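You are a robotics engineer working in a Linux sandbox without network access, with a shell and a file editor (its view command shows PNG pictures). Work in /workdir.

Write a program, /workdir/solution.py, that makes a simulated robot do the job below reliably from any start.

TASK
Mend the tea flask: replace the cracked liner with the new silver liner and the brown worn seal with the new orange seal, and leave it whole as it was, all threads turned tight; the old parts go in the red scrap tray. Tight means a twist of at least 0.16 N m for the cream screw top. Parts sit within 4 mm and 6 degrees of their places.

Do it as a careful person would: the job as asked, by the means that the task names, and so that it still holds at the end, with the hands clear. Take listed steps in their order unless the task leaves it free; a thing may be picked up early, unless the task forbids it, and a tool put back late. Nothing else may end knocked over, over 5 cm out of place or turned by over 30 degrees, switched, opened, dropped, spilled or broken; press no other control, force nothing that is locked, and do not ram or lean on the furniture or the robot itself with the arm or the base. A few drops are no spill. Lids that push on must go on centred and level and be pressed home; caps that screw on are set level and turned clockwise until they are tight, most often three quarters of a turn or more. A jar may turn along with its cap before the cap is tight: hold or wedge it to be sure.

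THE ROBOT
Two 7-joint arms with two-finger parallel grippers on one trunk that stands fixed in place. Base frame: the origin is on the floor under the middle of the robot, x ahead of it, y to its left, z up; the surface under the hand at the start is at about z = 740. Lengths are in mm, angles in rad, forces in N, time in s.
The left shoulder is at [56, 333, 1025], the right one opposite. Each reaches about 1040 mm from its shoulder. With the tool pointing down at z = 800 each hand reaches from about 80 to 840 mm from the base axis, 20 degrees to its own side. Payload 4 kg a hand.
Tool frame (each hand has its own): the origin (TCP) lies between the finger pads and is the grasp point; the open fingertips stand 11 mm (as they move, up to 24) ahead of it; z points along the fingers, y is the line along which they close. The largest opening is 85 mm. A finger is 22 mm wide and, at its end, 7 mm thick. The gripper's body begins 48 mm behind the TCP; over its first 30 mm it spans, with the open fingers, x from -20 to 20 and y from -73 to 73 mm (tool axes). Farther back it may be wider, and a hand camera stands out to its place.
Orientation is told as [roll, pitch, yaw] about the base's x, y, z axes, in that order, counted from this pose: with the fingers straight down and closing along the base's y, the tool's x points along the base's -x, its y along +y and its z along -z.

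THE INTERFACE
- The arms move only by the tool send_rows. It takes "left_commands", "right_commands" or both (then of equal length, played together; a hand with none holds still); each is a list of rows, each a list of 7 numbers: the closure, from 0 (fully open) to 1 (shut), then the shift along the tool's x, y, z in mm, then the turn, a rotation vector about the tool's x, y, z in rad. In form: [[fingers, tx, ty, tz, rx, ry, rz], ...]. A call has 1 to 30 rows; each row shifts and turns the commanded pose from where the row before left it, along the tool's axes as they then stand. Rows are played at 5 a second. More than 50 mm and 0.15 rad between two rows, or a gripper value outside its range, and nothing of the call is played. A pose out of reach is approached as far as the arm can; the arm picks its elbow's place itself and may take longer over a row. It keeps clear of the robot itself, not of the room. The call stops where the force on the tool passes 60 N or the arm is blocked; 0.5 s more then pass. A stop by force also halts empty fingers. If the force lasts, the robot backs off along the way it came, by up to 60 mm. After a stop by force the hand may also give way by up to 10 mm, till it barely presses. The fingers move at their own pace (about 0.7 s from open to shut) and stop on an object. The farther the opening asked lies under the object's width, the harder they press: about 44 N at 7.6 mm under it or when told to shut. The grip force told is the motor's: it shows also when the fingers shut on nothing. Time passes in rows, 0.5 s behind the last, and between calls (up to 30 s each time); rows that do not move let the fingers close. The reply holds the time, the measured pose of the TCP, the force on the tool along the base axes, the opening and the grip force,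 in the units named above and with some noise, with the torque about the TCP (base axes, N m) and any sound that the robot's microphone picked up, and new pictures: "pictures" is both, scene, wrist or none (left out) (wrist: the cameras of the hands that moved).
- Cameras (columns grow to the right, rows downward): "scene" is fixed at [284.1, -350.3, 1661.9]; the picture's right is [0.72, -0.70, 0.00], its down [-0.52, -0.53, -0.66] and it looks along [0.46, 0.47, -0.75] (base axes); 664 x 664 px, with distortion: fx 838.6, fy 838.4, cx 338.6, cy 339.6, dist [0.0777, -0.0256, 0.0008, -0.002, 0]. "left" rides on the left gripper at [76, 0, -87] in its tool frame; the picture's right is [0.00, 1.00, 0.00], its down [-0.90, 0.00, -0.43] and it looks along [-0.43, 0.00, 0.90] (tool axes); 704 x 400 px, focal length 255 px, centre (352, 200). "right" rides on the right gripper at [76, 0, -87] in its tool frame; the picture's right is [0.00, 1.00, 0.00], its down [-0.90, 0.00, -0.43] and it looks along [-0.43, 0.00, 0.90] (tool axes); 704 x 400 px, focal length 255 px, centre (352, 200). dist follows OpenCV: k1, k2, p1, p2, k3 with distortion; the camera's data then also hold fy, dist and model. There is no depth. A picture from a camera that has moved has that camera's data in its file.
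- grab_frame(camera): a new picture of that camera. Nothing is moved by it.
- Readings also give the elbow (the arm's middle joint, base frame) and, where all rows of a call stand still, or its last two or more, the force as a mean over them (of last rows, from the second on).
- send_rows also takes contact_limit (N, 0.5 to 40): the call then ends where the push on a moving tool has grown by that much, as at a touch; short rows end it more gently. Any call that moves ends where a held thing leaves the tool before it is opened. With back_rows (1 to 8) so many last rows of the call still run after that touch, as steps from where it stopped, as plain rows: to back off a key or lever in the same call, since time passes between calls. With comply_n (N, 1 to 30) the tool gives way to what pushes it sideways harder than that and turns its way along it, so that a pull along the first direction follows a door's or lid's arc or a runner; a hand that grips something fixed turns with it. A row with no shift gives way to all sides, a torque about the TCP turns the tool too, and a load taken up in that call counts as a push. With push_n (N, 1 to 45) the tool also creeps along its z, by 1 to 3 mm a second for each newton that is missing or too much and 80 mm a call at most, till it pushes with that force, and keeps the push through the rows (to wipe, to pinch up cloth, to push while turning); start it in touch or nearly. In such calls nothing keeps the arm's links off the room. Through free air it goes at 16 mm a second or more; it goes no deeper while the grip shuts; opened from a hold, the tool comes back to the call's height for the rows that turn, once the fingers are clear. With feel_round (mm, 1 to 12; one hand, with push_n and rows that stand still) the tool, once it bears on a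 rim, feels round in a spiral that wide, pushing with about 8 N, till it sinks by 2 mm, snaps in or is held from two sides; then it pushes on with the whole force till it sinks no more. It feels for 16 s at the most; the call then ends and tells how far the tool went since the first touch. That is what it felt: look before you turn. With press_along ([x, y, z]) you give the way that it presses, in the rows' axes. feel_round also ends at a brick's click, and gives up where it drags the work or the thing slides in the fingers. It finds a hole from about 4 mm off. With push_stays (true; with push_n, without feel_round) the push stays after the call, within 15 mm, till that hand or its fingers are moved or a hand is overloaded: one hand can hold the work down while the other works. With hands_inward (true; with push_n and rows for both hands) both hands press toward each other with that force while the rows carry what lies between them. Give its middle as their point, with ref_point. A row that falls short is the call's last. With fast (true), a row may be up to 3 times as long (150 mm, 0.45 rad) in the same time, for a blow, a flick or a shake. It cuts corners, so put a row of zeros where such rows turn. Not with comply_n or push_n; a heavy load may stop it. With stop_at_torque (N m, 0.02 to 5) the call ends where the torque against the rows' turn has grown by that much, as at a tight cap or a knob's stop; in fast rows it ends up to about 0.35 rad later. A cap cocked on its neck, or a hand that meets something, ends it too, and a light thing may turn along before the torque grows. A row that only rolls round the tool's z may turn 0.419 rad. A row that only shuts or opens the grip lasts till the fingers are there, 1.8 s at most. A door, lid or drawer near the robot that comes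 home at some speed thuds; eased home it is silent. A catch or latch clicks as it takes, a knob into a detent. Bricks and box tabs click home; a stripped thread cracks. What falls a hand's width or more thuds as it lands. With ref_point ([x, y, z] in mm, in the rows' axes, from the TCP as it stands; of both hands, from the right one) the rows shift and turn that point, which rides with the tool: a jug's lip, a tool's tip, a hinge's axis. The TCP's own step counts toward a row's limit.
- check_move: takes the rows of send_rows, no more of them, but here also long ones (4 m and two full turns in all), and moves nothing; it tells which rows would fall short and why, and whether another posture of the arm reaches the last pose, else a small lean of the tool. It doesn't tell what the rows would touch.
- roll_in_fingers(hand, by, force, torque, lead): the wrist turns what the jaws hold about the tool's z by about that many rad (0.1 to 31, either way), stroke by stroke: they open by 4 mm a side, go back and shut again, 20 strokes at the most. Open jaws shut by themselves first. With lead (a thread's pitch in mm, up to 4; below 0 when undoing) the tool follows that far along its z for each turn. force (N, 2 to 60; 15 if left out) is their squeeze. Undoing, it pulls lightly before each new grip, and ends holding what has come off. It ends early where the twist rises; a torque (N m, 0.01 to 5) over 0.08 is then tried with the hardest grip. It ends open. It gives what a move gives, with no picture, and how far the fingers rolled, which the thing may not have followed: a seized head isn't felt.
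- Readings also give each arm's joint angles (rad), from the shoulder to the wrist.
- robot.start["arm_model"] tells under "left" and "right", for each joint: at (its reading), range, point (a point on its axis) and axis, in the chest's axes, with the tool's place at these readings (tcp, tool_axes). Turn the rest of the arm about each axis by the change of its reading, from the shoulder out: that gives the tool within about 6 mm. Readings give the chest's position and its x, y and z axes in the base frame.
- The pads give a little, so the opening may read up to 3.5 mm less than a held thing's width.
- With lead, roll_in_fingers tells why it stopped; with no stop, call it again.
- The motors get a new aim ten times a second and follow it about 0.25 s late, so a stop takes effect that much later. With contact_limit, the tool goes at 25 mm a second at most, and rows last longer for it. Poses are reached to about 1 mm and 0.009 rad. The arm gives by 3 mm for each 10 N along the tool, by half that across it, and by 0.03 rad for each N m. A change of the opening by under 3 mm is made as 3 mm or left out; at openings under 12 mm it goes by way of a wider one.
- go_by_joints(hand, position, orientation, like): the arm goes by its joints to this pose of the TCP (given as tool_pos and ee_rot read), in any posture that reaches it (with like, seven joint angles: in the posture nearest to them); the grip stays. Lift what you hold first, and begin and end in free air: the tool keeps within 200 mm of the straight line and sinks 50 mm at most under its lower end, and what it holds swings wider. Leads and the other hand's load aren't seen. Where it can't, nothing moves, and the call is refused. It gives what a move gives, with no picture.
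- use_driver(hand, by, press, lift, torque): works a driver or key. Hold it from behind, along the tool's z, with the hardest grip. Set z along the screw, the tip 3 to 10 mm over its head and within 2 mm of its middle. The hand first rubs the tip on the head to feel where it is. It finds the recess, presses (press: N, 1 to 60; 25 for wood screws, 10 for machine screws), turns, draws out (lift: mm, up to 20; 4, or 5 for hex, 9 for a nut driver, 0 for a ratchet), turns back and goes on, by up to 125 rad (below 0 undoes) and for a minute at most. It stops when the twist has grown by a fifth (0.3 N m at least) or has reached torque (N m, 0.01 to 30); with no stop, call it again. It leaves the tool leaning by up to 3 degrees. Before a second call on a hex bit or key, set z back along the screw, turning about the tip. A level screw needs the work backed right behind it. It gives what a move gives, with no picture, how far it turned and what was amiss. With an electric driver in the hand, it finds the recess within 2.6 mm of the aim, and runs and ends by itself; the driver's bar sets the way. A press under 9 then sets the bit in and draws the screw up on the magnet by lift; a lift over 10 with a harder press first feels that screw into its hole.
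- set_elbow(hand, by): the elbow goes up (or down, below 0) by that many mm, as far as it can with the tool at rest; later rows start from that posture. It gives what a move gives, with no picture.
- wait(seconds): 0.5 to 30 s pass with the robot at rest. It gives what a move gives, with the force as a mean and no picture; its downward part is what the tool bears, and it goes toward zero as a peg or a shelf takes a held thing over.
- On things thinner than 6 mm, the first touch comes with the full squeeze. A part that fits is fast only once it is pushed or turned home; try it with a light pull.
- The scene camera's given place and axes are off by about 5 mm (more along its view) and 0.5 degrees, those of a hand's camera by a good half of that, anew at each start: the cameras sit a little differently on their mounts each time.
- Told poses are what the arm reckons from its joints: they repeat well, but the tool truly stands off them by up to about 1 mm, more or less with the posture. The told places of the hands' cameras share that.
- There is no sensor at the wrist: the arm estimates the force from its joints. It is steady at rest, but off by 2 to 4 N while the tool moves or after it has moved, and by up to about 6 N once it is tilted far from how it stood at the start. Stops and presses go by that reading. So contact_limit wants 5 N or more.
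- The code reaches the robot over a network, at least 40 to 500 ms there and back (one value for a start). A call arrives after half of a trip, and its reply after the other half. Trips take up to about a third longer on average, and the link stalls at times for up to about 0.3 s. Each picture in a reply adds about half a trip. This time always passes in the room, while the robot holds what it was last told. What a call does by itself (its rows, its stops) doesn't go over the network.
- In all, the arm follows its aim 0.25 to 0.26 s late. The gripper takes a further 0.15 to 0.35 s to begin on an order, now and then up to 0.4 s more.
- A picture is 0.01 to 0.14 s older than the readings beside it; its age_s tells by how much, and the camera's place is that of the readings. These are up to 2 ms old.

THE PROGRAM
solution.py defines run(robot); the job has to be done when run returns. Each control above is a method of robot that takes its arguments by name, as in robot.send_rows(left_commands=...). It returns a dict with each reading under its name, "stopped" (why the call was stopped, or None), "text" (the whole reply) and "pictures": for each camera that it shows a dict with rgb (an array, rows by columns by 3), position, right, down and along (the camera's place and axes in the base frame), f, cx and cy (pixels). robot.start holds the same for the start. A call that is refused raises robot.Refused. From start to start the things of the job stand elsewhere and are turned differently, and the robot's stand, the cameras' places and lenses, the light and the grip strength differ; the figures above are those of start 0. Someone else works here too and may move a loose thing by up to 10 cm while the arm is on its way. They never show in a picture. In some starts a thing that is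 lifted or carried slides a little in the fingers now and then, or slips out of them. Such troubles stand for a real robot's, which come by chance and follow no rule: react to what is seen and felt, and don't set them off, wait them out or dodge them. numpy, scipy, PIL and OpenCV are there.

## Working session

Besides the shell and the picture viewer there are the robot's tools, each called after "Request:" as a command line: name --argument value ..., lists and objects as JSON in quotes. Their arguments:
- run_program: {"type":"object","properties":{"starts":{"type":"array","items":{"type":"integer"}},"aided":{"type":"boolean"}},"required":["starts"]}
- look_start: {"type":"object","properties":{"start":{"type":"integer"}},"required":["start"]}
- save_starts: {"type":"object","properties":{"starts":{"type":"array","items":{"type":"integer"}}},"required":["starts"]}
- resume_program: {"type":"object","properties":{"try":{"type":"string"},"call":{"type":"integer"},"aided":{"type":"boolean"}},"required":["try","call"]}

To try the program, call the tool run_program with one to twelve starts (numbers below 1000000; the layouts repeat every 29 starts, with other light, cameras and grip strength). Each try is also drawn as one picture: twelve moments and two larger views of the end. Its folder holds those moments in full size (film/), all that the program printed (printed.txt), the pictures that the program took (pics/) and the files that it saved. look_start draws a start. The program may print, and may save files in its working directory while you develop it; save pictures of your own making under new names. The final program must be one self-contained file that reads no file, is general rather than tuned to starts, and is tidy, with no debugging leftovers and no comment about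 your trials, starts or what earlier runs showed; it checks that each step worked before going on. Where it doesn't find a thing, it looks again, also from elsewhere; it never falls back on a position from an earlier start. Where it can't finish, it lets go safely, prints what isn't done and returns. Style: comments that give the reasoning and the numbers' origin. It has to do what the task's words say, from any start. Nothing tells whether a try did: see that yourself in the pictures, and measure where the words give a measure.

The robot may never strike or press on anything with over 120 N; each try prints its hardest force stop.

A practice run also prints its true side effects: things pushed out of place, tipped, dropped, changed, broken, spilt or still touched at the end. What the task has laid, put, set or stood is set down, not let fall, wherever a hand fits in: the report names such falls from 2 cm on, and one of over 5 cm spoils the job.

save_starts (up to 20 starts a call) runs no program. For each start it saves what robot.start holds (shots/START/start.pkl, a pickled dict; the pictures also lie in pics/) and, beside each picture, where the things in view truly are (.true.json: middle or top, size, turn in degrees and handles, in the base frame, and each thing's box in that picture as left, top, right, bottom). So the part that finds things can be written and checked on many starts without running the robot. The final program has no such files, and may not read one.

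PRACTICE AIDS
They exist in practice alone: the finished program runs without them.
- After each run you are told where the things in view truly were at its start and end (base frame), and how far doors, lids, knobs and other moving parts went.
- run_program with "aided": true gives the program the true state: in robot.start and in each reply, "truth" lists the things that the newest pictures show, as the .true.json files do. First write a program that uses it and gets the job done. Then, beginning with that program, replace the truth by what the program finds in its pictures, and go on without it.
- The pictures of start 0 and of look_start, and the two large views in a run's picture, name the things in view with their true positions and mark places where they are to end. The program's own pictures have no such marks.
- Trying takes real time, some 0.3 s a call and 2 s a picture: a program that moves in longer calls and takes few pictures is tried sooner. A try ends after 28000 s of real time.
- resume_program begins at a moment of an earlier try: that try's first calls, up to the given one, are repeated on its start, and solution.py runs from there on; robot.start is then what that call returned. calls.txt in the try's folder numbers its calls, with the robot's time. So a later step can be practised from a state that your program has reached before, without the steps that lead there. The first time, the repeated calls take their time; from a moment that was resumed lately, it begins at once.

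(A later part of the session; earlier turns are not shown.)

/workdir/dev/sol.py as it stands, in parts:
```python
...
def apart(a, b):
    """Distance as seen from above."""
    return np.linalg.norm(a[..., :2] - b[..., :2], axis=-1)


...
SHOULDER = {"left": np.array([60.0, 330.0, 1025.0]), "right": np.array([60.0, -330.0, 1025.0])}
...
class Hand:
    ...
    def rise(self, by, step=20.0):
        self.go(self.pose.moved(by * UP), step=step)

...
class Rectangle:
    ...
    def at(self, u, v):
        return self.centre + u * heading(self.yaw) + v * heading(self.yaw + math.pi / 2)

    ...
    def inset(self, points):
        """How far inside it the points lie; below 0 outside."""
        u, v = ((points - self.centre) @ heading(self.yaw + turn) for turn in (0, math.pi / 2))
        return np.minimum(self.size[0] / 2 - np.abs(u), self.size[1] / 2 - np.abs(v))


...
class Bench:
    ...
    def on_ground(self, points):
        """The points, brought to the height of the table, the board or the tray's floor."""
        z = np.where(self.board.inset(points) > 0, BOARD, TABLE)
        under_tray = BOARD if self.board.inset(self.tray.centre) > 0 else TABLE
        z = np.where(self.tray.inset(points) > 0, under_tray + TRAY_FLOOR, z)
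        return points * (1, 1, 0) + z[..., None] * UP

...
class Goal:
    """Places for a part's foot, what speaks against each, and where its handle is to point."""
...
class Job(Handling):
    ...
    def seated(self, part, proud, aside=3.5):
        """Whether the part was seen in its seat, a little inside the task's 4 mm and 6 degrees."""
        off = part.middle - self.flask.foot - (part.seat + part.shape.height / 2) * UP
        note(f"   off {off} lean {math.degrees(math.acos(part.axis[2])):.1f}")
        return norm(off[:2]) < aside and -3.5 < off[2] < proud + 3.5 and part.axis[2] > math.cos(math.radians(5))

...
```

```bash
cd /workdir; cat src/s5*.py
```

```text
# ---------------------------------------------------------------- taking and putting

FACES = np.linspace(-1.8, 1.8, 13)   # tried to either side of the outward one
CRUISE = 990.0                       # the fingertips then pass over the whole flask
LYING = list(heading(np.radians(np.arange(0.0, 360, 12))))
# With this tilt the camera looks straight down; three such pictures show the whole table.
SURVEY = [Pose(np.array([x, y, 1110.0]), 0.0, 0.45) for x, y in ((540, 560), (560, 280), (520, -20))]
SECOND_SURVEY = [Pose(np.array([x, y, 1060.0]), face, 0.3)
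                 for x, y, face in ((470, -20, -1.4), (560, 200, 0.6), (520, 420, -0.9), (430, 600, 1.2))]
# Here the hand is nearly in line with the forearm, so that the wrist can turn over on the spot.
STRAIGHT_WRIST = Pose(np.array([580.0, 330.0, 1110.0]), 0.0, 0.75)


@dataclass(frozen=True)
class Goal:
    """Places for a part's foot, what speaks against each, and where its handle is to point."""
    places: np.ndarray
    costs: np.ndarray = 0.0
    handle: float = None
    on_flask: bool = False


@dataclass(frozen=True)
class Hold:
    """A part in the hand: its foot, axis and outline in the tool frame."""
    part: Part
    grip: Grip
    foot: np.ndarray
    axis: np.ndarray
    outline: np.ndarray
    handle: float                    # the handle's bearing less the hand's face

    @classmethod
    def of(cls, part, grip, p, axes):
        rings = np.vstack([np.vstack([*shape.rings(foot, axis)[::2], foot]) for shape, foot, axis in part.solids])
        handle = None if part.handle is None else part.handle - bearing(axes[:, 1]) - math.pi / 2
        return cls(part, grip, (part.foot - p) @ axes, part.axis @ axes, (rings - p) @ axes, handle)

    def slid(self, by):
        """This hold after a shift along the tool's x, y and z and a swing about its x and y."""
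        turn = Rotation.from_rotvec([*by[3:], 0]).as_matrix()
        return replace(self, foot=by[:3] + turn @ self.foot, axis=turn @ self.axis,
                       outline=by[:3] + self.outline @ turn.T)

    def standing(self, places, faces):
        """The poses that stand the part upright on the places."""
        tilts = np.full_like(faces, math.atan2(self.axis[0], -self.axis[2]))
        return Pose(places - tool_axes(faces, tilts) @ self.foot, faces, tilts)

    def options(self, hand, goal):
        """All the poses that stand the part on one of the goal's places, with those places and
        their costs."""
        index, offsets = every(np.arange(len(goal.places)), FACES if goal.handle is None else [0.0])
        places = goal.places[index]
        faces = hand.outward(places) + offsets
        if goal.handle is not None:
            faces += wrap(goal.handle - self.handle - faces)
        return self.standing(places, faces), places, np.resize(goal.costs, len(goal.places))[index]


class Handling:
    """The left hand's ways to find, take and put the parts."""

    def __init__(self, robot, flask, stack):
        self.hand, self.helper = Hand(robot, "left"), Hand(robot, "right")
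        self.bench = None
        self.flask, self.stack = flask, stack
        self.held = self.as_taken = None
        self.ruled_out = []          # places where a match from afar proved false
        self.restack()

    def restack(self, *loose):
        """Give the flask the shape of all that is on it."""
        self.flask.shape = BODY
        for part in self.stack:
            self.flask.shape = self.flask.shape.plus(part.shape, part.seat)
        for part in loose:
            self.flask.shape = self.flask.shape.plus(part.shape, part.foot[2] - self.flask.foot[2])

    # -- getting about

    def obstacles(self, without=None):
        balls = self.helper.balls
        return np.vstack([self.bench.discs(without), np.c_[balls[:, :2], balls[:, 3], balls[:, 2] + balls[:, 3]]])

    def probes(self, opening=None):
        balls = gripper_balls(opening or self.hand.opening)
        return np.vstack([balls, np.pad(self.held.outline, ((0, 0), (0, 1)))]) if self.held else balls

    def way(self, goal, hand):
        """The poses that lead a hand to goal, or to as low above it as is clear."""
        if hand is self.helper:
            probes, discs = gripper_balls(hand.opening), self.bench.discs()
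        else:
            probes, discs = self.probes(), self.obstacles()
        if self.held:
            discs = discs + (0, 0, 0, 12)        # a load may slide down on the way
        # The ground counts as high enough that a seal is cleared wherever it has been moved to.
        discs = np.vstack([discs, (0, 0, 1e4, BOARD + 6)])
        return route(hand, goal, probes, discs, self.bench.inland, 0.0 if self.held else CRUISE)

    def travel(self, goal, hand=None):
        hand = hand or self.hand
        for _ in range(2):
            if hand.flipped and not self.held:
                with suppress(Trouble):      # any place in free air will do
                    hand.go(*self.way(STRAIGHT_WRIST, hand))
                hand.unwind(STRAIGHT_WRIST)
            hand.lift_elbow()
            hand.go(*self.way(goal, hand))
            if self.held or not hand.flipped:
                break
        if self.held and self.hand.opening < self.held.grip.width / 2:
            raise Slipped("the jaws have shut")

    # -- seeing

    def look(self):
        """Take a picture. It first tells how a load sits in the fingers; the view that is returned
        has the load and both hands masked out."""
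        cube = np.array(every(*[(-0.8, 0.8)] * 3)).T
        view = self.hand.view(*self.hand.shoot()).without([ball[:3] + ball[3] * cube for ball in self.helper.balls])
        if not self.held:
            return view
        if not self.held.grip.squashes:
            self.measure_hold(view)
        return view.without([self.hand.p + self.held.outline @ self.hand.axes.T])

    def measure_hold(self, view):
        """The load may have slid along the fingers, or swung between them."""
        held, p, axes = self.as_taken, self.hand.p, self.hand.axes
        shape = held.part.shape

        def pose_of(by):
            slid = held.slid(by)
            return p + axes @ slid.foot, axes @ slid.axis

        dx, dz = every(np.arange(-21.0, 22, 1.5), np.arange(-6.0, 31, 1.5))
        shifts, guesses = np.c_[dx, 0 * dx, dz], []
        # A mirror has many false edges, so a match counts for less the less its weight explains it.
        down = np.maximum(shifts @ -axes[2], 0)
        doubt = 0.003 * down + 0.012 * np.linalg.norm(shifts + np.outer(down, axes[2]), axis=1)
        for swing in 0.03 * np.arange(-12, 13):
            edges = shape.edges(*pose_of(np.array([0, 0, 0, 0, swing])), view.eye, 6.0)
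            scores = score(*view.agreement(*edges, shifts @ axes.T)) - doubt - abs(swing)
            guesses.append((scores.max(), [*shifts[scores.argmax()], 0, swing]))
        # Only a part that is held by its wall can also droop to the side.
        spread = (2, 0.5, 2, 0.02, 0.02) if held.grip.aside else (1.5, 0.5, 1.5, 0.003, 0.008)
        by = fit([view], shape.edges, pose_of, max(guesses)[1], spread)
        note(f"   in hand {rate([view], shape, *pose_of(by)):.2f} {by[:3]} {np.degrees(by[3:][::-1])}")
        if rate([view], shape, *pose_of(by)) > 0.7 * held.part.sure:
            # A mirror is measured to 4 mm only, now as before, so a small shift is split.
            self.held = held.slid(by / 2 if shape.mirror and norm(by[:3]) < 6 else by)

    def sight_on_flask(self, part, view):
        """The best match for the part in or over its seat: its score, foot and axis."""
        # The body hides a liner up to its shoulder, and keeps it upright.
        shape = replace(part.shape, above=112.0) if part.shape.mirror else part.shape
        feet = self.flask.foot + part.seat * UP + np.array(every(*[np.arange(-8, 9, 2)] * 2, np.arange(0, 43, 2))).T
        scores = scan([view.blurred(0.8)], shape, feet, UP) * painted(part, [view], feet, UP)
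        foot, axis = settle([view], shape, feet[scores.argmax()], UP, (2, 2, 2), 0.003 if shape.mirror else 0.05)
        return rate([view], shape, foot, axis) * painted(part, [view], foot[None], axis)[0], foot, axis

    def accept(self, part, sighting, views, share=1.0):
        """Note the part's pose if the sighting is good enough. Less will do where it is expected."""
        quality, foot, axis = sighting
        note(f"   {part.name} {quality:.2f} at {foot} {axis}")
        if foot is None:
            return False
        gripped = part is self.flask and self.flask_held
        if quality < (0.65 if gripped or part in self.stack or part.stands_at(foot) else share) * part.sure:
            return False
        if gripped:
            part.handle = bearing(self.helper.p - foot)
        elif part is self.flask and len(views) > 1:
            # In a single picture from above, the screw top may hide most of the handle.
            part.handle = find_handle(views, part.shape, foot)
        part.foot, part.axis = foot, axis
        return True

    @property
    def flask_held(self):
        return self.helper.opening < 30

    def on_flask(self, part):
        return part in self.stack or part is not self.flask and self.flask.stands_at(part.middle, 25)

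    def confirm(self, part, view):
        """Measure the part from close by. Someone may have moved it by up to 100 mm."""
        if not self.on_flask(part):
            axes = [UP] if part.upright else [heading(bearing(part.axis) + a) for a in (-0.2, 0, 0.2)]
            reach = 15 if part is self.flask and self.flask_held else 130
            return self.accept(part, self.bench.sight(part, [view], part.middle, reach, axes), [view])
        loose = [] if part in self.stack else [part]
        self.bench.things = [thing for thing in self.bench.things if thing not in loose]
        self.restack(*loose)
        found = self.confirm(self.flask, view) or self.flask_held
        self.restack()
        self.bench.things += loose
        return found and self.accept(part, self.sight_on_flask(part, view), [view])

    def notice(self, view):
        """Catch up with what someone else has moved. True if the view shows any such thing."""
        tray, things = self.bench.tray, self.bench.others(None)
        self.bench.tray = find_tray([view.without([block for thing in things for block in thing.blocks])], tray)
        moved = self.bench.tray is not tray
        if moved: note(f"   TRAY MOVED {tray} {self.bench.tray}")
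        for thing in things:
            fast = self.flask_held if thing is self.flask else self.on_flask(thing)
            if not fast and self.bench.lacks(thing, view):
                sighting = self.bench.sight(thing, [view], thing.middle, 130, [thing.axis])
                note(f"   LACKED {thing.name} {thing.foot} {sighting}")
                if sighting[0] > thing.sure and not thing.stands_at(sighting[1], 10):
                    moved |= self.accept(thing, sighting, [view])
        return moved

    def pick_out(self, part, views, centre, reach):
        """Find the part in pictures from afar, whichever way it lies."""
        best = self.bench.sight(part, views, centre, reach, [UP], self.ruled_out)
        if best[0] < part.sure and part.lying_grip:
            lying = self.bench.sight(part, views, centre, reach, LYING, self.ruled_out)
            best = max(best, lying, key=lambda sighting: sighting[0])
        return self.accept(part, best, views, share=0.9)

    def search(self, part, near):
        """Find a part that is not where it was: first near there, then all over the table."""
        part.foot = None
        self.hand.jaws(85)
        if part is not self.flask:           # its handle needs more than one view
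            face = self.hand.outward(near)
            over = SHOULDER["left"] + np.clip(apart(near, SHOULDER["left"]), 350, 620) * heading(face)
            self.travel(Pose(over, face, 0.2).at_height(CRUISE + 20))
            view = self.look()
            if self.flask.stands_at(near, 70) and self.accept(part, self.sight_on_flask(part, view), [view]):
                return
            if self.pick_out(part, [view], near, 220):
                return
        for survey in (SURVEY, SECOND_SURVEY):
            views = []
            for pose in survey:
                self.travel(pose)
                views.append(self.look())
            if self.pick_out(part, views, self.bench.board.centre, 650):
                return
        raise Lost(f"the {part.name} is nowhere to be seen")

    # -- taking

    def best_grasp(self, part, grip, goal):
        """The grasp that is easiest to take and that lets the part be stood at the goal."""
        offsets, tilts = every(FACES if part.upright else [0.0], grip.tilts)
        grasps = grip.poses(part, self.hand.outward(part.middle) + offsets, tilts)
        costs = np.zeros(len(tilts))
        if goal:
            for i in range(len(tilts)):
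                poses, _, against = Hold.of(part, grip, grasps.p[i], grasps[i].axes).options(self.hand, goal)
                costs[i] = (effort(self.hand, poses, 60) + against).min()
        below = self.flask if self.on_flask(part) else part
        self.bench.things.remove(below)
        discs = self.obstacles(part)
        self.bench.things.append(below)
        return grasps[easiest(self.hand, grasps, costs, self.probes(grip.opening), discs)]

    def plan(self, part, goal):
        """The grip, the grasp and the goal of the part's next trip. If it lies on its side, or no
        one grasp serves both ends, it is first stood on a free spot."""
        if part.upright:
            wanted = goal()
            grip = (wanted.on_flask or self.on_flask(part)) and part.flask_grip or part.grip
            with suppress(NoWay):
                return grip, self.best_grasp(part, grip, wanted), goal
        grip = (self.on_flask(part) and part.flask_grip or part.grip) if part.upright else part.lying_grip
        goal = self.parking(part)
        return grip, self.best_grasp(part, grip, goal()), goal

    def reach(self, part, plan):
        """Bring the open jaws around the part as plan() says. Returns its grip and its goal."""
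        for _ in range(6):
            if part in self.stack:
                part.foot, part.axis = self.flask.foot + part.seat * UP, UP
            grip, grasp, goal = plan()
            self.hand.jaws(grip.opening)
            # From 35 mm over the part the camera sees all of it between the fingers.
            hover = part.discs[:, 3].max() + 35 + finger_length(grip.opening)
            self.travel(grasp.at_height(hover))
            expected, view = part.middle, self.look()
            if not self.confirm(part, view):
                self.ruled_out.append(expected)
                self.search(self.flask if part in self.stack else part, expected)
            elif not self.notice(view) and norm(part.middle - expected) < 15:
                grasp = grip.poses(part, np.array([grasp.face]), np.array([grasp.tilt]))[0]
                self.hand.go(grasp.at_height(hover - 20))
                if not self.hand.feel(grasp) or self.hand.p[2] < grasp.p[2] + 3:
                    self.ruled_out.clear()
                    return grip, goal
                self.hand.go(grasp.at_height(hover))
        raise Trouble(f"the hand can't get around the {part.name}")

    def grasp(self, part, grip):
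        """Shut the jaws, and count the part as held if they read its width."""
        if not self.hand.pinches(grip.width):
            note(f"   MISSED width {self.hand.opening}")
            self.hand.jaws(grip.opening)
            return False
        # The jaws have pushed the part to their middle and set it square to them.
        sideways = self.hand.axes[:, 1]
        part.axis = part.axis - (part.axis @ sideways) * sideways
        part.axis = part.axis / norm(part.axis)
        part.foot = part.foot - ((part.foot - self.hand.p) @ sideways + grip.aside) * sideways
        self.held = self.as_taken = Hold.of(part, grip, self.hand.p, self.hand.axes)
        part.foot = None
        if part in self.stack:
            self.stack.remove(part)
            self.restack()
            self.bench.things.append(part)
        return True

    def take(self, part, goal):
        """Get the part into the hand. Returns the goal that this grasp is good for."""
        for _ in range(3):
            grip, next_goal = self.reach(part, lambda: self.plan(part, goal))
            if self.grasp(part, grip):
                return next_goal
        raise Trouble(f"the jaws don't close on the {part.name}")

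    # -- putting

    def carry(self, goal):
        """Bring the held part over the best of the goal's places. Returns that place."""
        poses, places, costs = self.held.options(self.hand, goal)
        probes, discs = self.probes(self.held.grip.opening), self.obstacles(self.flask if goal.on_flask else None)
        tried = []
        # A hand that is turned and tilted far may be at ease there, but not on the way.
        for _ in range(6):
            best = easiest(self.hand, poses, costs, probes, discs)
            tried.append((max(map(self.hand.strain, self.way(poses[best], self.hand))), best))
            if tried[-1][0] < 0.95:
                break
            costs = costs + (np.abs(poses.face - poses.face[best]) < 0.4)
        best = min(tried)[1]
        self.travel(poses[best])
        return places[best]

    def release(self):
        """Open the jaws and lift them clear of the part."""
        part, grip = self.held.part, self.held.grip
        part.foot, part.axis = self.hand.p + self.hand.axes @ self.held.foot, UP
        if part.handle is not None:
            part.handle = wrap(self.hand.pose.face + self.held.handle)
        self.held = None
        self.hand.jaws(grip.opening)
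        if grip.aside:
            # The inner finger stays wedged in the ring and would lift it. Pushed deeper, it slips free.
            self.hand.rise(-4)
        above = self.hand.pose.at_height(part.foot[2] + part.shape.height + 35 + finger_length(grip.opening))
        self.hand.go(above, replace(above, tilt=min(above.tilt, 0.7)), step=20)

    def put(self, goal):
        """Set the held part down till the hand feels it land."""
        part = self.held.part
        # If it catches on a rim, it is lifted and aimed anew, and then tried 2 mm to each side.
        for aside in [0, 0, *(2 * heading(np.arange(4) * math.pi / 2))]:
            try:
                place = self.carry(wanted := goal())
            except NoWay:
                place = self.carry(wanted := self.parking(part)())
            if self.notice(self.look()):
                continue
            pose = self.held.standing(place + aside, np.array([self.hand.face]))[0]
            above = pose.at_height(max(self.hand.p[2], pose.p[2] + 10))
            self.hand.go(above, step=10)
            landed = self.hand.feel(pose.moved(-30 * UP), part.press if wanted.on_flask else 6.0)
            note(f"   landed {landed} {self.hand.p - pose.p}")
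            # A touch much too high is a rim or another thing. Less may be a slide in the fingers.
            if landed and self.hand.p[2] - pose.p[2] < (part.proud + 3.5 if wanted.on_flask and part.proud else 12):
                return self.release()
            self.hand.go(above, step=10)
        raise Trouble(f"the {part.name} doesn't come to rest")

    def move(self, part, goal):
        """Take the part, put it down at the goal or on the way there, and see where it stands."""
        if not self.held:
            goal = self.take(part, goal)
        self.hand.rise(20, step=7)
        self.notice(self.look())
        held = self.held
        self.put(goal)
        if self.confirm(part, self.look()):
            return
        # It may have stuck to a finger and come along.
        if self.hand.pinches(held.grip.width):
            note("   CLINGS")
            self.held, part.foot = held, None
        else:
            self.search(part, part.middle)

    def let_go(self):
        """Set the load down, on a free spot or else where it is, and lift the hand clear."""
        if self.held:
            with suppress(Trouble):
                self.put(self.parking(self.held.part))
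        if self.held:
            with suppress(Slipped):
                self.hand.feel(self.hand.pose.at_height(TABLE))
            self.release()
        self.hand.jaws(self.hand.wide)
        with suppress(Trouble):
            self.hand.go(self.hand.pose.at_height(CRUISE + 70), step=20)

    def recover(self):
        """Get clear after trouble, and look for all that may not be where it was."""
        dropped = self.held and self.hand.pinches(0)
        if dropped:
            self.held = None
        else:
            self.let_go()
        for thing in self.bench.things if self.bench else []:
            if thing.foot is None or thing is self.flask and not (dropped or self.flask_held):
                self.search(thing, self.hand.p)

    def attempt(self, step, tries=6):
        """Do a step. After trouble it is begun again from how things stand then."""
        for count in range(tries):
            try:
                if count:
                    self.recover()
                return step()
            except Trouble as trouble:
                print(f"Trouble: {trouble}")
        raise Trouble(f"it went wrong {tries} times")
```

```bash
cd /workdir; cat src/s6*.py
```

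```text
# ---------------------------------------------------------------- the job

def note(text):
    print(text)


FAINT = 0.3                          # a mirror, or cream on the pale table, shows only half its edges


def liner(name):
    return Part(name, LINER, Grip(131.6, 42, 68), Grip(92, 75.6, 85, tilts=(0.0, -0.25, -0.5)), seat=6.0, sure=FAINT)


# A squeeze across a rubber ring makes it oval, so that it would bind on the liner's neck. There it
# is held by its wall instead.
ACROSS_SEAL = Grip(1.5, 26, 66, squashes=True)
BY_WALL = Grip(7.0, 13.6, 24, aside=18.3, tilts=(0.0,))
# The screw top is turned about the tool's own axis.
TO_TURN = Grip(51.5, 66, 85, tilts=(0.0,))
THREAD, PITCH = 2 * math.tau, 4.0    # the top goes down by 8 mm in two turns
HELPER_TILT = 1.22                   # 20 degrees from level keeps its wrist off the table
HELPER_OPENING = 50.0                # 18 mm to spare on either side of the handle
HELPER_WAITS = Pose(np.array([420.0, -330.0, 1080.0]), math.pi / 2, HELPER_TILT)


def holding(foot, handle):
    """The right hand's pose at the handle's upright bar, between its two bends."""
    return Pose(foot + 87 * heading(handle) + 66 * UP, handle + math.pi, HELPER_TILT + 0 * handle)


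class Job(Handling):
    def __init__(self, robot):
        self.old_liner, self.new_liner = liner("cracked liner"), liner("new liner")
        self.old_seal = Part("worn seal", SEAL, ACROSS_SEAL, flask_grip=BY_WALL, seat=156.0, colour=is_brown)
        self.new_seal = Part("new seal", SEAL, ACROSS_SEAL, flask_grip=BY_WALL, seat=156.0, proud=3.0, colour=is_orange)
        self.collar = Part("collar", COLLAR, Grip(17.8, 55, 80), seat=125.0)
        self.top = Part("screw top", TOP, Grip(51.5, 66, 85), seat=112.0, proud=8.0, sure=FAINT, colour=is_black)
        self.cup = Part("cup", CUP, Grip(17.5, 58, 85), seat=175.0, press=15.0, colour=is_teal)
        # The flask is carried by the neck of its screw top.
        flask = Part("flask", BODY, Grip(163.5, 66, 85, tilts=(0.0, 0.1, 0.2, 0.3, 0.4, 0.5)), sure=FAINT)
        super().__init__(robot, flask, [self.old_liner, self.collar, self.old_seal, self.top, self.cup])
        self.first_shot = robot.start["pictures"]["left"], self.hand.p, self.hand.axes, self.hand.opening
        self.home = self.workplace = self.mouth = None
        self.reserved = np.zeros((0, 4))

    # -- places

    def survey(self):
        """Clear the right hand out of the way, calibrate the left camera and map the table."""
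        aside = np.array([380.0, -360.0, 1130.0])
        # The hand swings round with the arm, as its wrist starts near the end of its range.
        self.helper.go(Pose(aside, self.helper.face + self.helper.outward(aside) - self.helper.outward(self.helper.p)))
        self.helper.unwind(HELPER_WAITS, ready_for=holding(np.array([420.0, 80.0, TABLE]), -math.pi / 2))
        self.hand.jaws(85)
        self.hand.unwind(SURVEY[0])
        shots = [self.first_shot]
        for survey in (SURVEY, SECOND_SURVEY):
            for pose in survey:
                self.hand.go(pose, step=48)
                shots.append(self.hand.shoot())
            self.hand.mount = np.median([find_mount(*shot[:3]) for shot in shots], axis=0)
            views = [self.hand.view(*shot) for shot in shots]
            board, tray = find_board(views), find_tray(views)
            if board and tray:
                break
        else:
            raise Lost("the board and the scrap tray are not both to be seen")
        self.bench = Bench(views, board, tray)
        for part in (self.flask, self.new_seal, self.new_liner):
            self.bench.things.append(part)
            self.pick_out(part, views, board.centre, 650)
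        for part in self.bench.things:
            if part.foot is None:
                self.search(part, board.centre)

    def choose_workplace(self):
        """A level spot where the left hand can lift a liner straight out of the flask and the
        right one reaches the handle, away from the table's edge."""
        spots = self.bench.places(self.flask, self.bench.board.at(-200, 0), 400, 15)
        spots = spots[(self.bench.flat(spots) > 60) & (self.room(spots, None) > 110)]
        # The handle points to the robot's right, or a little ahead of that.
        index, handles = every(np.arange(len(spots)), (-1.57, -1.4, -1.25))
        spots = spots[index]
        poses = holding(spots, handles)
        upright = Pose(spots, self.hand.outward(spots), 0 * handles)
        arm = poses.p[:, None] - np.array([[0], [150], [300]]) * poses.axes[:, None, :, 2]
        # Best is the middle of the left arm's reach, a little left of the robot's middle, with the
        # right forearm out of the way to the tray.
        costs = (effort(self.hand, upright.moved(170 * UP), 170) + 6 * self.helper.strain(poses)
                 + np.abs(apart(spots, SHOULDER["left"]) - 460) / 80 + np.abs(spots[:, 1] - 80) / 150
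                 + np.maximum(200 - self.bench.inland(spots), 0) / 50 + 2 * (handles + 1.57)
                 + np.maximum(self.bench.tray.inset(arm).max(1) + 110, 0) / 30)
        balls = gripper_balls(HELPER_OPENING)
        best = easiest(self.helper, poses, costs - effort(self.helper, poses, 0), balls, self.bench.discs(), 0)
        self.workplace = Goal(spots[best][None], handle=handles[best])
        # Nothing is parked there, under the right hand or at the flask's own place.
        under_helper = np.c_[poses.p[best] + balls[:, :3] @ poses[best].axes.T, balls[:, 3]][:, [0, 1, 3, 2]]
        self.reserved = np.vstack([(*spots[best][:2], 60, 0), under_helper, self.flask.discs])
        note(f"   workplace {spots[best]} {handles[best]}")

    def room(self, points, part):
        """The distance from each point to the nearest thing or reserved place."""
        discs = np.vstack([self.reserved] + [thing.discs for thing in self.bench.others(part)])
        nearest = (apart(points[:, None], discs) - discs[:, 2]).min(1)
        return np.minimum(nearest, -self.bench.tray.inset(points))

    def parking(self, part):
        """The goal of standing the part on a free and level spot, best beside the workplace."""
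        def goal():
            spots = self.bench.places(part, self.bench.board.at(-100, 100), 400, 25)
            room = self.room(spots, part) - part.shape.radius
            fit_ones = (self.bench.flat(spots) > part.shape.radius + 10) & (room > 30)
            costs = (apart(spots, self.workplace.places[0] + (30, 200, 0)) / 200 + np.maximum(75 - room, 0) / 20
                     + np.maximum(160 - self.bench.inland(spots), 0) / 40)
            return Goal(spots[fit_ones], costs[fit_ones])
        return goal

    def in_tray(self, part):
        """The goal of standing the part in the scrap tray. The liner is the harder one to reach
        far with, so the seal leaves it the nearest corner."""
        def goal():
            tray = self.bench.tray
            # These spots keep a liner 13 mm from the tray's walls.
            spots = np.array([tray.at(u, v) for u in range(-54, 55, 9) for v in (-18, 0, 18)])
            spots = self.bench.on_ground(spots)
            costs = apart(spots, SHOULDER["left"])
            # The two parts touch when their middles are 63 mm apart.
            if part is self.old_seal:
                other, gap = spots[costs.argmin()], 85
            else:
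                other, gap = self.old_seal.middle, 72
            return Goal(spots, (costs - costs.min()) / 100 + np.maximum(gap - apart(spots, other), 0) / 3)
        return goal

    def in_flask(self, part):
        """The goal of seating the part. The collar and the seal go round the liner's neck, which
        may stand up to 3 mm off the flask's axis."""
        def goal():
            centre = self.flask.foot
            if self.held:
                view = self.peek()
                self.confirm(self.flask, view)
                centre = self.find_mouth(view) if part in (self.collar, self.new_seal) else self.flask.foot
            return Goal(np.array([[*centre[:2], self.flask.foot[2] + part.seat]]), on_flask=True)
        return goal

    def peek(self):
        """A view of the flask from straight above, with the load held back beside it."""
        face = self.hand.outward(self.flask.foot)
        beside = self.flask.foot + self.flask.shape.height * UP - (self.held.part.shape.radius + 30) * heading(face)
        self.travel(self.held.standing(beside, np.array([face]))[0])
        return self.look()

    def find_mouth(self, view):
        rim = replace(LINER, above=150.0)
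        feet = grid(self.flask.foot + self.new_liner.seat * UP, 8, 1).reshape(-1, 3)
        self.mouth = settle([view], rim, feet[scan([view], rim, feet, UP).argmax()], UP, (2, 2, 0.3), 0.001)[0]
        note(f"   mouth {self.mouth - self.flask.foot} {rate([view], rim, self.mouth, UP):.2f}")
        return self.mouth

    # -- steps

    def bring(self, part, goal, done):
        """Move the part till a look shows that it stands as it should."""
        for _ in range(6):
            if part.foot is not None and done():
                return
            self.move(part, goal)
        raise Trouble(f"the {part.name} doesn't stay where it is put")

    def park(self, part):
        self.bring(part, self.parking(part), lambda: part.upright and not self.on_flask(part))

    def scrap(self, part):
        self.bring(part, self.in_tray(part), lambda: self.bench.tray.inset(part.middle) > 0)

    def seated(self, part, proud, aside=3.5):
        """Whether the part was seen in its seat, a little inside the task's 4 mm and 6 degrees."""
        off = part.middle - self.flask.foot - (part.seat + part.shape.height / 2) * UP
        note(f"   off {off} lean {math.degrees(math.acos(part.axis[2])):.1f}")
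        return norm(off[:2]) < aside and -3.5 < off[2] < proud + 3.5 and part.axis[2] > math.cos(math.radians(5))

    def lay_on(self, part):
        # The body keeps a liner within 3.2 mm of its axis, however far off the mirror seems.
        self.bring(part, self.in_flask(part), lambda: self.seated(part, part.proud, 8 if part.shape.mirror else 3.5))

    def count_on(self, part):
        """From now on the part is one with the flask."""
        self.bench.things.remove(part)
        self.stack.append(part)
        self.restack()

    def seat(self, part):
        self.lay_on(part)
        self.count_on(part)

    def carry_flask(self, goal):
        def there():
            return apart(self.flask.foot, goal.places[0]) < 12 and abs(wrap(self.flask.handle - goal.handle)) < 0.15
        self.bring(self.flask, lambda: goal, there)

    def hold_flask(self):
        """Stand the flask on the workplace, and take its handle in the right hand."""
        self.home = self.home or Goal(self.flask.foot[None], handle=self.flask.handle)
        self.carry_flask(self.workplace)
        pose = holding(self.flask.foot, self.flask.handle)
        self.helper.jaws(HELPER_OPENING)
        self.travel(pose.moved(-75 * pose.axes[:, 2]), self.helper)
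        if self.notice(self.look()) or self.helper.feel(pose) or not self.helper.pinches(2 * HANDLE_RADIUS):
            self.let_handle_go()
            raise Trouble("the right hand missed the handle")

    def let_handle_go(self):
        self.helper.jaws(HELPER_OPENING)
        pose = self.helper.pose
        self.helper.go(pose.moved(-75 * pose.axes[:, 2]), step=15)
        self.travel(HELPER_WAITS, self.helper)

    def reach_to_turn(self):
        self.reach(self.top, lambda: (TO_TURN, self.best_grasp(self.top, TO_TURN, None), None))

    def comes_free(self):
        """Try to lift the top. It weighs about 1 N, while the flask, held by its handle, resists
        with 1 N for each mm."""
        self.hand.jaws(0)
        before = self.hand.pull
        self.hand.rise(14, step=5)
        note(f"   pull {before} {self.hand.pull}")
        if self.hand.pull < before + 7:
            return True
        self.hand.rise(-14, step=5)
        return False

    def unscrew(self):
        """Undo the screw top, and keep it in the hand."""
        top = self.top
        self.reach_to_turn()
        start = self.hand.p
        # Turned on far past the thread's end, the top cocks and drags the flask about. So only a top
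        # that is right down gets the thread's whole length at once; the rest goes stroke by stroke.
        down = top.foot[2] - self.flask.foot[2] < top.seat + 2.5
        for turn in [THREAD + 0.5] * int(down) + [1.5] * 10:
            self.hand.roll(-turn, force=30, lead=-PITCH)
            note(f"   {self.hand.reading['stopped']} | {self.hand.reading['fingers rolled']} {self.hand.p - start} {self.hand.opening}")
            if self.comes_free():
                break
        else:
            raise Trouble("the screw top doesn't come off its thread")
        top.foot = top.foot + (self.hand.p - start) * UP
        if not self.grasp(top, TO_TURN):
            raise Trouble("the screw top is not in the jaws")

    def take_top_off(self):
        if self.top in self.stack:
            self.unscrew()
        self.park(self.top)

    def centre_seal(self):
        """Push a seal that lies askew on the liner to the middle of its mouth, from two directions."""
        opening = 2 * SEAL.radius - 1
        height = self.flask.foot[2] + self.new_seal.seat + 3 + finger_length(opening)
        for turn in (-math.pi / 4, math.pi / 4):
            pose = Pose(self.mouth, self.hand.outward(self.mouth) + turn).at_height(height)
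            self.hand.jaws(85)
            self.travel(pose)
            self.hand.feel(pose)
            self.hand.jaws(opening)
            self.hand.jaws(85)
            self.hand.rise(30)

    def fit_seal(self):
        """Lay the new seal on, and press it home with a fingertip on either side of its mouth."""
        seal = self.new_seal
        self.bring(seal, self.in_flask(seal), lambda: self.on_flask(seal))
        if not self.seated(seal, seal.proud):
            self.centre_seal()
        self.hand.jaws(34)
        home = self.flask.foot[2] + seal.seat + SEAL.height + finger_length(34)
        pose = Pose(self.mouth, self.hand.face).at_height(home)
        self.travel(pose)
        self.hand.feel(pose.moved(-12 * UP), limit=15)
        # Touch tells its height better than the camera does.
        down = abs(self.hand.p[2] - home) < 2.5
        note(f"   pressed {self.hand.p - pose.p}")
        self.hand.rise(40)
        self.hand.jaws(85)
        if not self.confirm(seal, self.look()):
            self.search(seal, seal.middle)
        if not (down and self.seated(seal, seal.proud)):
            raise Trouble("the new seal is not home")
        self.count_on(seal)

    def screw_top_on(self):
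        top = self.top
        self.lay_on(top)
        self.reach_to_turn()
        # The arm only estimates the torque from its joints, so the 0.16 N m wanted are doubled.
        self.hand.roll(1.5 * THREAD, force=30, torque=0.3, lead=PITCH)
        note(f"   {self.hand.reading['stopped']} {self.hand.opening}")
        self.hand.jaws(0)
        # A last slow turn with the hardest grip proves it: a loose top would just follow.
        tight = self.hand.send([[0, 0, 0, 0, 0, 0.02]] * 30, stop_at_torque=0.5)
        note(f"   {tight}")
        # The turning has drawn the flask under the hand.
        self.flask.foot = np.r_[self.hand.p[:2], self.flask.foot[2]]
        top.foot = self.flask.foot + top.seat * UP
        self.hand.jaws(85)
        self.hand.rise(75)
        if not tight:
            raise Trouble("the screw top is not tight yet")
        if self.confirm(top, self.look()) and not self.seated(top, 0.5, aside=10):
            self.unscrew()
            self.hand.rise(20, step=7)
            raise Trouble("the screw top has jammed before it was down")
        self.count_on(top)

    def run(self):
        steps = [("find the things", self.survey),
                 ("find room to work", self.choose_workplace),
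                 ("stand the new liner up", lambda: self.park(self.new_liner)),
                 ("take the cup off", lambda: self.park(self.cup)),
                 ("get hold of the flask", self.hold_flask),
                 ("take the screw top off", self.take_top_off),
                 ("scrap the worn seal", lambda: self.scrap(self.old_seal)),
                 ("take the collar off", lambda: self.park(self.collar)),
                 ("scrap the cracked liner", lambda: self.scrap(self.old_liner)),
                 ("put the new liner in", lambda: self.seat(self.new_liner)),
                 ("put the collar back", lambda: self.seat(self.collar)),
                 ("fit the new seal", self.fit_seal),
                 ("screw the top on tight", self.screw_top_on),
                 ("let the flask go", self.let_handle_go),
                 ("stand the flask back", lambda: self.carry_flask(self.home)),
                 ("put the cup on", lambda: self.seat(self.cup))]
        try:
            while steps:
                note(f"== {steps[0][0]}")
                self.attempt(steps[0][1])
                del steps[0]
            print("The flask is mended.")
        except Exception as failure:     # whatever ends the job early, the hands still let go
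            note("CRASH " + __import__("traceback").format_exc())
            print(f"Giving up: {failure}. Not done: {', '.join(name for name, _ in steps)}.")
        with suppress(Trouble):
            self.let_go()
        if self.flask_held:
            with suppress(Trouble):
                self.let_handle_go()


def run(robot):
    np.set_printoptions(precision=1, suppress=True)
    Job(robot).run()
```

```bash
cd /workdir; ls runs | tail -30; cat dev/sealstat.py; cat dev/verify.py; cat dev/ed.py; cat dev/build.py
```

```text
044_start94
045_start100
045_start101
045_start102
045_start103
045_start104
045_start105
045_start106
045_start107
045_start108
045_start109
045_start110
045_start111
046_start112
046_start113
046_start114
046_start115
046_start116
046_start117
046_start118
046_start119
046_start120
046_start121
046_start123
046_start125
047_start108
047_start113
047_start114
047_start116
047_start117
import sys,re; sys.path.insert(0,'/workdir/dev')
from lg import *
np.set_printoptions(precision=1,suppress=True,sign=' ')
f=lambda s:np.array([float(x) for x in s.split()])
rows=[]
for d in sorted(sum([glob.glob('/workdir/runs/%s*'%a) for a in sys.argv[1:]],[])):
    txt=open(d+'/notes.txt').read()
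    if 'fit the new seal' not in txt: continue
    log=pickle.load(open(d+'/log.pkl','rb'))
    pre,post=txt.split('== fit the new seal',1)
    blk=post.split("landed")[0]; mouth=f(re.findall(r"mouth \[(.*?)\]",blk)[-1])+f(re.findall(r"flask \S+ at \[(.*?)\]",blk)[-1])
    ls=[(int(a),f(b)) for a,b in re.findall(r'\[(\d+) \d+s\]   landed \w+ \[(.*?)\]',post.split('==')[0])]
    for c,land in ls:
        T={}
        if log[c][2]['left_tool_pos'][2]<900: continue
        k=c
        while 'contact_limit' in log[k][1]: k-=1
        for n,kw,r in log[:k+1]:
            for t in r.get('truth') or []: T[t['name']]=t
        r=log[k+1][2]; A=rot(r['left_ee_rot']); p=np.array(r['left_tool_pos']); T2={t['name']:t for t in r['truth']}
        S=np.array(T2['new orange seal']['centre']); L=np.array(T['new silver liner']['centre'])
        loc=lambda v:(v@A)[:2]
        aimed=mouth-(p-land)
        row=np.r_[loc(S-L),loc(mouth-L),mouth[2]-746,loc(S-p),loc(aimed*(1,1,0)),land[2]]; rows.append(row)
        print(d[-7:],'seal-liner',row[:2],'mouth err',row[2:5],'seal-tcp',row[5:7],'believed',row[7:9],'land',land[2]); break
print(np.mean(rows,0)); print(np.std(rows,0))
import glob,sys,os,cv2,numpy as np
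tiles=[]
for d in sorted(sum([glob.glob('/workdir/runs/%s*'%a) for a in sys.argv[1:]],[])):
    pics=sorted(glob.glob(d+'/pics/*_left.png'))
    def orange(p):
        im=cv2.imread(p)[170:330,290:414].astype(float)+3
        return ((im[...,2]/im[...,1]>1.5)&(im[...,1]/im[...,0]>1.5)).sum()
    p=next((p for p in pics[::-1] if orange(p)>900),pics[-1])
    im=cv2.imread(p)[110:350,242:462].copy()
    cv2.putText(im,'%s/%s'%(d.split('start')[-1],os.path.basename(p)[:3]),(2,14),0,0.5,(0,255,255),1); tiles.append(im)
while len(tiles)%6: tiles.append(0*tiles[0])
cv2.imwrite('/tmp/v.png',np.vstack([np.hstack(tiles[i:i+6]) for i in range(0,len(tiles),6)]))
def sub(f,a,b):
    f='/workdir/src/'+[x for x in __import__('os').listdir('/workdir/src') if x.startswith(f)][0]
    s=open(f).read(); assert s.count(a)==1,(f,a[:60],s.count(a)); open(f,'w').write(s.replace(a,b))
def cut(f,a,z,b):
    "replace from the start of a up to (not including) z"
    f='/workdir/src/'+[x for x in __import__('os').listdir('/workdir/src') if x.startswith(f)][0]
    s=open(f).read(); assert s.count(a)==1,(f,a[:60],s.count(a)); i=s.index(a); j=s.index(z,i+1) if z else len(s)
    open(f,'w').write(s[:i]+b+s[j:])
import sys,glob,re
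parts=sorted(glob.glob('/workdir/src/s*.py'))
s=''.join(open(p).read() for p in parts)
open('/workdir/dev/sol.py','w').write(s)
if 'final' in sys.argv:
    s=s.replace('def note(text):\n    print(text)\n\n\n','')
    s=''.join(l for l in s.splitlines(True) if not re.match(r'\s*(if moved: )?note\(|\s*np\.set_printoptions',l))
    assert 'note(' not in s
if len(sys.argv)>1:
    for extra in sys.argv[1:]:
        if extra!='final': s+='\n\n'+open(extra).read()
    compile(s,'solution.py','exec')
    open('/workdir/solution.py','w').write(s)
```

```bash
cd /workdir; for f in runs/04[0-7]*/printed.txt; do if grep -q "fit the new seal" $f; then echo "$f"; awk '/== fit the new seal/{p=1} /== screw the top/{p=0} p' $f | grep -E "mouth|off \[|pressed|Trouble" | tr '\n' ';' | sed 's/  */ /g'; echo; fi; done 2>/dev/null | head -150
```

```text
runs/042_start38/printed.txt

runs/042_start67/printed.txt
```

```bash
cd /workdir; for f in runs/04[0-7]*/notes.txt; do if grep -q "fit the new seal" $f; then echo -n "${f:5:12} "; awk '/== fit the new seal/{p=1} /== screw the top/{p=0} p' $f | grep -E "mouth|off \[|pressed|Trouble" | sed 's/^\[[^]]*\]//' | tr '\n' ';' | sed 's/  */ /g'; echo; fi; done 2>/dev/null | head -80
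```

```text
040_start38/  mouth [-1.1 -0.7 6.3] 0.75; off [ 1.5 -0.2 1. ] lean 0.3; pressed [ 0.9 -1.2 1.4]; off [2. 0.1 2.2] lean 0.9;
040_start41/  mouth [ 1. -0.9 6.2] 0.77; off [ 0.8 -0.7 1.3] lean 0.6; pressed [ 0.8 -0.9 0. ]; off [ 1.9 -0.6 1.1] lean 0.9;
040_start42/  mouth [-1.2 -0.9 6.2] 0.75; off [-0.5 -0.1 0.4] lean 0.4; pressed [ 0.7 -1.6 -0.1]; off [-0.3 -0.1 1. ] lean 0.8;
040_start43/  mouth [-0.5 0.9 6.3] 0.72; off [ 1.1 -0.9 1.4] lean 0.7; pressed [ 0.8 -0.8 0.4]; off [ 1.3 -0.6 1.4] lean 1.0;
040_start44/  mouth [ 0.5 -0.6 6. ] 0.78; off [ 0.1 -2. 0.7] lean 0.6; pressed [ 1.2 -0.9 0.1]; off [ 0.6 -2. 0.9] lean 0.9;
040_start45/  mouth [-1. -0.4 6.1] 0.75; off [1.1 0.4 0.8] lean 0.2; pressed [ 0.6 -1.2 -0. ]; off [1.7 0.5 1.3] lean 0.5;
040_start46/  mouth [-0.7 0.9 6.2] 0.79; off [ 0.5 -1.6 0.6] lean 0.6; pressed [ 0.8 -0.8 0.1]; off [ 0.9 -1.8 1.1] lean 0.6;
040_start47/  mouth [-0.1 0.3 6.1] 0.72; off [ 1.3 -1.2 0.9] lean 0.3; pressed [ 0.7 -1.2 0.7]; off [ 1.7 -0.8 1.7] lean 0.9;
040_start48/  mouth [ 0.7 -0.1 6. ] 0.70; off [ 1.7 -1.8 1. ] lean 0.1; pressed [ 1.4 -1.3 -0.2]; off [ 1.9 -1.2 1.4] lean 0.5;
040_start49/  mouth [ 1. -1.1 6.2] 0.79; off [ 0.2 -1.4 0.2] lean 0.3; pressed [ 1.5 -1.3 -0. ]; off [ 0.4 -1.2 0.5] lean 0.7;
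040_start50/  mouth [-0.1 -0.8 6. ] 0.75; off [ 0.9 -1.1 1. ] lean 0.6; pressed [ 0.7 -0.9 -0.4]; off [ 1.3 -1.1 1.1] lean 0.8;
040_start51/  mouth [-1.3 0.2 6.3] 0.80; mouth [-1.3 0.2 6.3] 0.77; mouth [-1.1 0.1 6.3] 0.77; mouth [-1.3 0.1 6.3] 0.78; mouth [-1.1 0.3 6.2] 0.77; mouth [-0.8 0.2 6.3] 0.78; mouth [-0.8 0.3 6.2] 0.77; off [ 0.4 0.3 -0.2] lean 1.6; pressed [ 1.3 -1. 0.5]; off [1.3 0.1 1.4] lean 2.0;
042_start32/  mouth [0.3 0.1 5.9] 0.80; off [ 1.7 -1. 0.5] lean 0.5; pressed [ 0.6 -1. -0.4]; off [ 2. -0.9 0.7] lean 0.6;
042_start36/  mouth [-0.8 -1. 6.2] 0.71; off [-0.2 -0.1 0.2] lean 0.6; pressed [ 0.9 -0.9 -0.1]; off [0.1 0.3 0.2] lean 0.4;
042_start38/ 
042_start52/  mouth [-0.8 1.1 6.2] 0.84; off [ 2.1 -0.4 0.3] lean 0.8; pressed [ 0.9 -0.9 0.1]; off [ 2. -0.4 1.1] lean 1.5;
042_start53/  mouth [-1.1 0.8 6.3] 0.76; off [ 1.8 -1.1 0.8] lean 0.6; pressed [ 0.6 -0.9 0.3]; off [ 1.9 -1.1 1.1] lean 0.9;
042_start54/  mouth [-1.3 0.2 6.3] 0.76; off [-1.6 0.1 0.1] lean 0.8; pressed [ 1.6 -1.2 0.8]; off [-1.3 0.4 0.5] lean 1.1;
042_start55/  mouth [ 0.8 -1.8 6.2] 0.76; off [ 2.2 -2. 1.5] lean 0.6; pressed [ 0.1 -0.2 0.9]; off [ 2.8 -1.8 2. ] lean 0.2;
042_start56/  mouth [-1.5 0.3 6.3] 0.77; off [ 0.4 -1. 0.9] lean 0.3; pressed [ 0.6 -1.5 0.8]; off [ 1.5 -0.6 1.5] lean 1.1;
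042_start57/  mouth [-0.9 0.7 6.1] 0.71; off [1.4 0.4 0.6] lean 1.4; pressed [ 0.5 -0.6 0.8]; off [2. 0.5 1.6] lean 1.5;
042_start61/  mouth [-0.9 0.4 6.3] 0.81; off [-0.4 -0.3 0.7] lean 0.2; pressed [ 0.3 -0.5 -0.1]; off [-0.4 -0. 0.8] lean 0.7;
042_start65/  mouth [-1.3 -0.9 6.1] 0.76; off [1.1 0.7 0.9] lean 0.3; pressed [ 1.6 -0.2 0.1]; off [ 1.3 -0.3 1.2] lean 0.4;
042_start67/ 
043_start38/  mouth [-1.6 0. 6.3] 0.79; off [ 0.8 -0.7 0.9] lean 0.5; pressed [ 1.2 -1. 1.4]; off [ 1.3 -0.2 1.9] lean 1.4;
043_start65/  mouth [ 0. -0.2 6. ] 0.73; off [ 0.9 -0.6 0.9] lean 0.3; pressed [ 0.5 -0.2 -0.3]; off [ 1.1 -0.5 1. ] lean 0.4;
043_start67/  mouth [-0.2 -1.1 6.2] 0.79; off [ 1.2 -1.7 1.1] lean 0.4; pressed [-0. 0.1 0.5]; off [ 1.8 -1.3 1.4] lean 0.9;
043_start90/  mouth [-1.3 0.5 6.2] 0.77; off [-1.7 0.9 0.6] lean 0.3; pressed [ 0.3 -0.3 -0.1]; off [-1. 0.6 1.4] lean 0.9;
043_start94/  mouth [-1.4 0. 6.2] 0.74; off [-0. -1.7 1.4] lean 0.4; pressed [ 1.5 -0.2 0.5]; off [ 0.3 -1.7 1.6] lean 0.8;
043_start96/  mouth [-0.4 0.5 6.1] 0.73; off [-0.8 -2.8 1.3] lean 0.6; pressed [ 0.1 -0.7 0.1]; off [-0.3 -2.8 1.4] lean 0.4;
044_start13/  mouth [-0.6 0.2 6.2] 0.71; off [ 0.7 -1.3 1. ] lean 1.1; pressed [ 0.7 -0.1 0.3]; off [ 0.8 -0.6 0.7] lean 1.2;
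044_start94/  mouth [-1. 0.4 6.1] 0.75; off [0.2 0. 0.5] lean 0.6; pressed [ 1.1 -0.9 -0.4]; off [0.4 0.2 0.8] lean 0.6;
047_start108  mouth [ 0. -0.3 6.1] 0.74; off [ 1.1 -0.6 1.4] lean 0.7; pressed [ 0.4 -1.2 0.3]; off [ 1.4 -0.4 1.5] lean 1.1;
047_start113  mouth [0.6 0.1 6.2] 0.73; off [ 0. -0.9 0.5] lean 0.1; pressed [ 1.8 -0.4 -0.1]; off [ 0.5 -0.8 0.9] lean 0.6;
047_start114  mouth [-1. -0.1 6. ] 0.80; off [ 0. -0.9 0.3] lean 0.3; pressed [ 1.4 -0.7 0.2]; off [ 0.1 -0.8 0.7] lean 0.3;
047_start116  mouth [ 0.9 -1.4 6.2] 0.71; off [-0.1 -1.1 0.9] lean 0.2; pressed [ 1.6 -0.2 0.3]; off [ 0.2 -1.4 1.5] lean 0.3;
047_start117  mouth [-0.5 0.8 6.2] 0.79; off [-0.3 -0.4 0.7] lean 0.4; pressed [0.9 0.1 0.2]; off [-0.1 -0.9 0.8] lean 0.7;
```

```bash
cd /workdir; python3 - <<'E'
import sys; sys.path.insert(0,'/workdir/dev'); from ed import *
sub('s6','HELPER_OPENING = 50.0                # 18 mm to spare on either side of the handle','HELPER_OPENING = 60.0                # 23 mm to spare on either side of the handle')
sub('s5','            self.hand.rise(-4)\n','            self.hand.rise(-6)\n')
sub('s6','''        if not (down and self.seated(seal, seal.proud)):
''','''        # Once down it is centred on the liner, which has 3.2 mm of play; the camera adds 2 mm.
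        if not (down and self.seated(seal, seal.proud, aside=5.2)):
''')
sub('s6','''            spots = np.array([tray.at(u, v) for u in range(-54, 55, 9) for v in (-18, 0, 18)])
            spots = self.bench.on_ground(spots)
            costs = apart(spots, SHOULDER["left"])
            # The two parts touch when their middles are 63 mm apart.
            if part is self.old_seal:
                other, gap = spots[costs.argmin()], 85
            else:
                other, gap = self.old_seal.middle, 72
            return Goal(spots, (costs - costs.min()) / 100 + np.maximum(gap - apart(spots, other), 0) / 3)
''','''            spots = np.array([tray.at(u, v) for u in range(-54, 55, 9) for v in (-18, 0, 18)])
            spots = self.bench.on_ground(spots)
            far = apart(spots, SHOULDER["left"])
            costs = (far - far.min()) / 100
            # The two parts touch when their middles are 63 mm apart.
            if part is self.old_seal:
                # The fingers go down below the tray's rim with it, so they need room to open.
                other, gap, costs = spots[far.argmin()], 85, costs - tray.inset(spots) / 15
            else:
                other, gap = self.old_seal.middle, 72
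            return Goal(spots, costs + np.maximum(gap - apart(spots, other), 0) / 3)
''')
E
grep -n "18 mm\|HELPER_OPENING" src/*.py; ls runs/047_start114; sed -n '/scrap the worn seal/,/take the collar/p' runs/047_start114/notes.txt
```

```text
src/s6_job.py:24:HELPER_OPENING = 60.0                # 23 mm to spare on either side of the handle
src/s6_job.py:95:        balls = gripper_balls(HELPER_OPENING)
src/s6_job.py:211:        self.helper.jaws(HELPER_OPENING)
src/s6_job.py:218:        self.helper.jaws(HELPER_OPENING)
calls.txt
film
film.png
log.pkl
notes.txt
pics
printed.txt
solution.py
[64 195s]== scrap the worn seal
[67 202s]   flask 0.72 at [475.5  81.6 740.4] [0. 0. 1.]
[67 202s]   worn seal 0.70 at [475.7  81.5 896.7] [ 0. -0.  1.]
[72 208s]   in hand 0.66 [-0.4 -0.2 -0.5] [-0.1  0.8]
[74 215s]   in hand 0.74 [-0.1 -0.3 -0.5] [0.4 0.7]
[77 220s]   landed True [ 0.3 -0.2  1. ]
[81 224s]   worn seal 0.84 at [474.5 553.1 740.1] [0. 0. 1.]
[84 228s]   worn seal 0.88 at [474.4 552.8 740.1] [0. 0. 1.]
[94 248s]   landed True [ 0.6 -0.1 -0.1]
[97 251s]   worn seal 0.75 at [754.2 -30.  753.1] [-0. -0.  1.]
[97 251s]== take the collar off
```

```bash
cd /workdir; python3 - <<'E'
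import sys; sys.path.insert(0,'/workdir/dev'); from ed import *
sub('s6','''                # The fingers go down below the tray's rim with it, so they need room to open.
                other, gap, costs = spots[far.argmin()], 85, costs - tray.inset(spots) / 15
''','''                other, gap = spots[far.argmin()], 85
                # The fingers go below the tray's rim with it, and need room there to open.
                costs += (min(tray.size) / 2 - tray.inset(spots)) / 15
''')
E
python3 dev/build.py dev/rec.py; cat dev/rec.py | head -60
```

```text
# ---- development only: record every call and reply
import pickle as _pk, traceback as _tb
def _pack(rep):
    r=dict(rep)
    if r.get('pictures'):
        r['pictures']={k:dict(v,rgb=cv2.imencode('.png',v['rgb'])[1]) for k,v in r['pictures'].items()}
    return r
_notes=open('notes.txt','w')
def note(text):
    _notes.write('[%d %.0fs]%s\n'%(len(REC.log)-1,REC.time,text)); _notes.flush()
_print=print
def print(*a):
    _print('[%d]'%(len(REC.log)-1),*a); note(' >>> '+' '.join(map(str,a)))
class _Rec:
    def __init__(s,robot):
        s._r=robot; s.start=robot.start; s.Refused=robot.Refused; s.log=[('start',{},_pack(robot.start))]; s.truth={}; s.time=0; s._note(robot.start)
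    def _note(s,rep):
        s.time=rep.get('time',s.time)
        for t in rep.get('truth') or []: s.truth[t['name']]=t
    def __getattr__(s,name):
        f=getattr(s._r,name)
        def call(**kw):
            try: rep=f(**kw)
            except s.Refused as e:
                s.log.append((name,kw,e)); print('   REFUSED',name,e); raise
            s.log.append((name,kw,_pack(rep))); s._note(rep)
            for ln in rep['text'].split('\n'):
                if name!='set_elbow' and ('heard' in ln or 'out of reach' in ln or 'left the tool' in ln or 'passe' in ln or 'blocked' in ln): note('   !! '+ln[:150])
            return rep
        return call
_run=run
def run(robot):
    global REC
    REC=_Rec(robot)
    try: _run(REC)
    except Exception as e: print("CRASH",repr(e)," < ".join("%s:%d"%(f.name,f.lineno) for f in _tb.extract_tb(e.__traceback__)[::-1]))
    finally: _pk.dump(REC.log,open('log.pkl','wb'))
```

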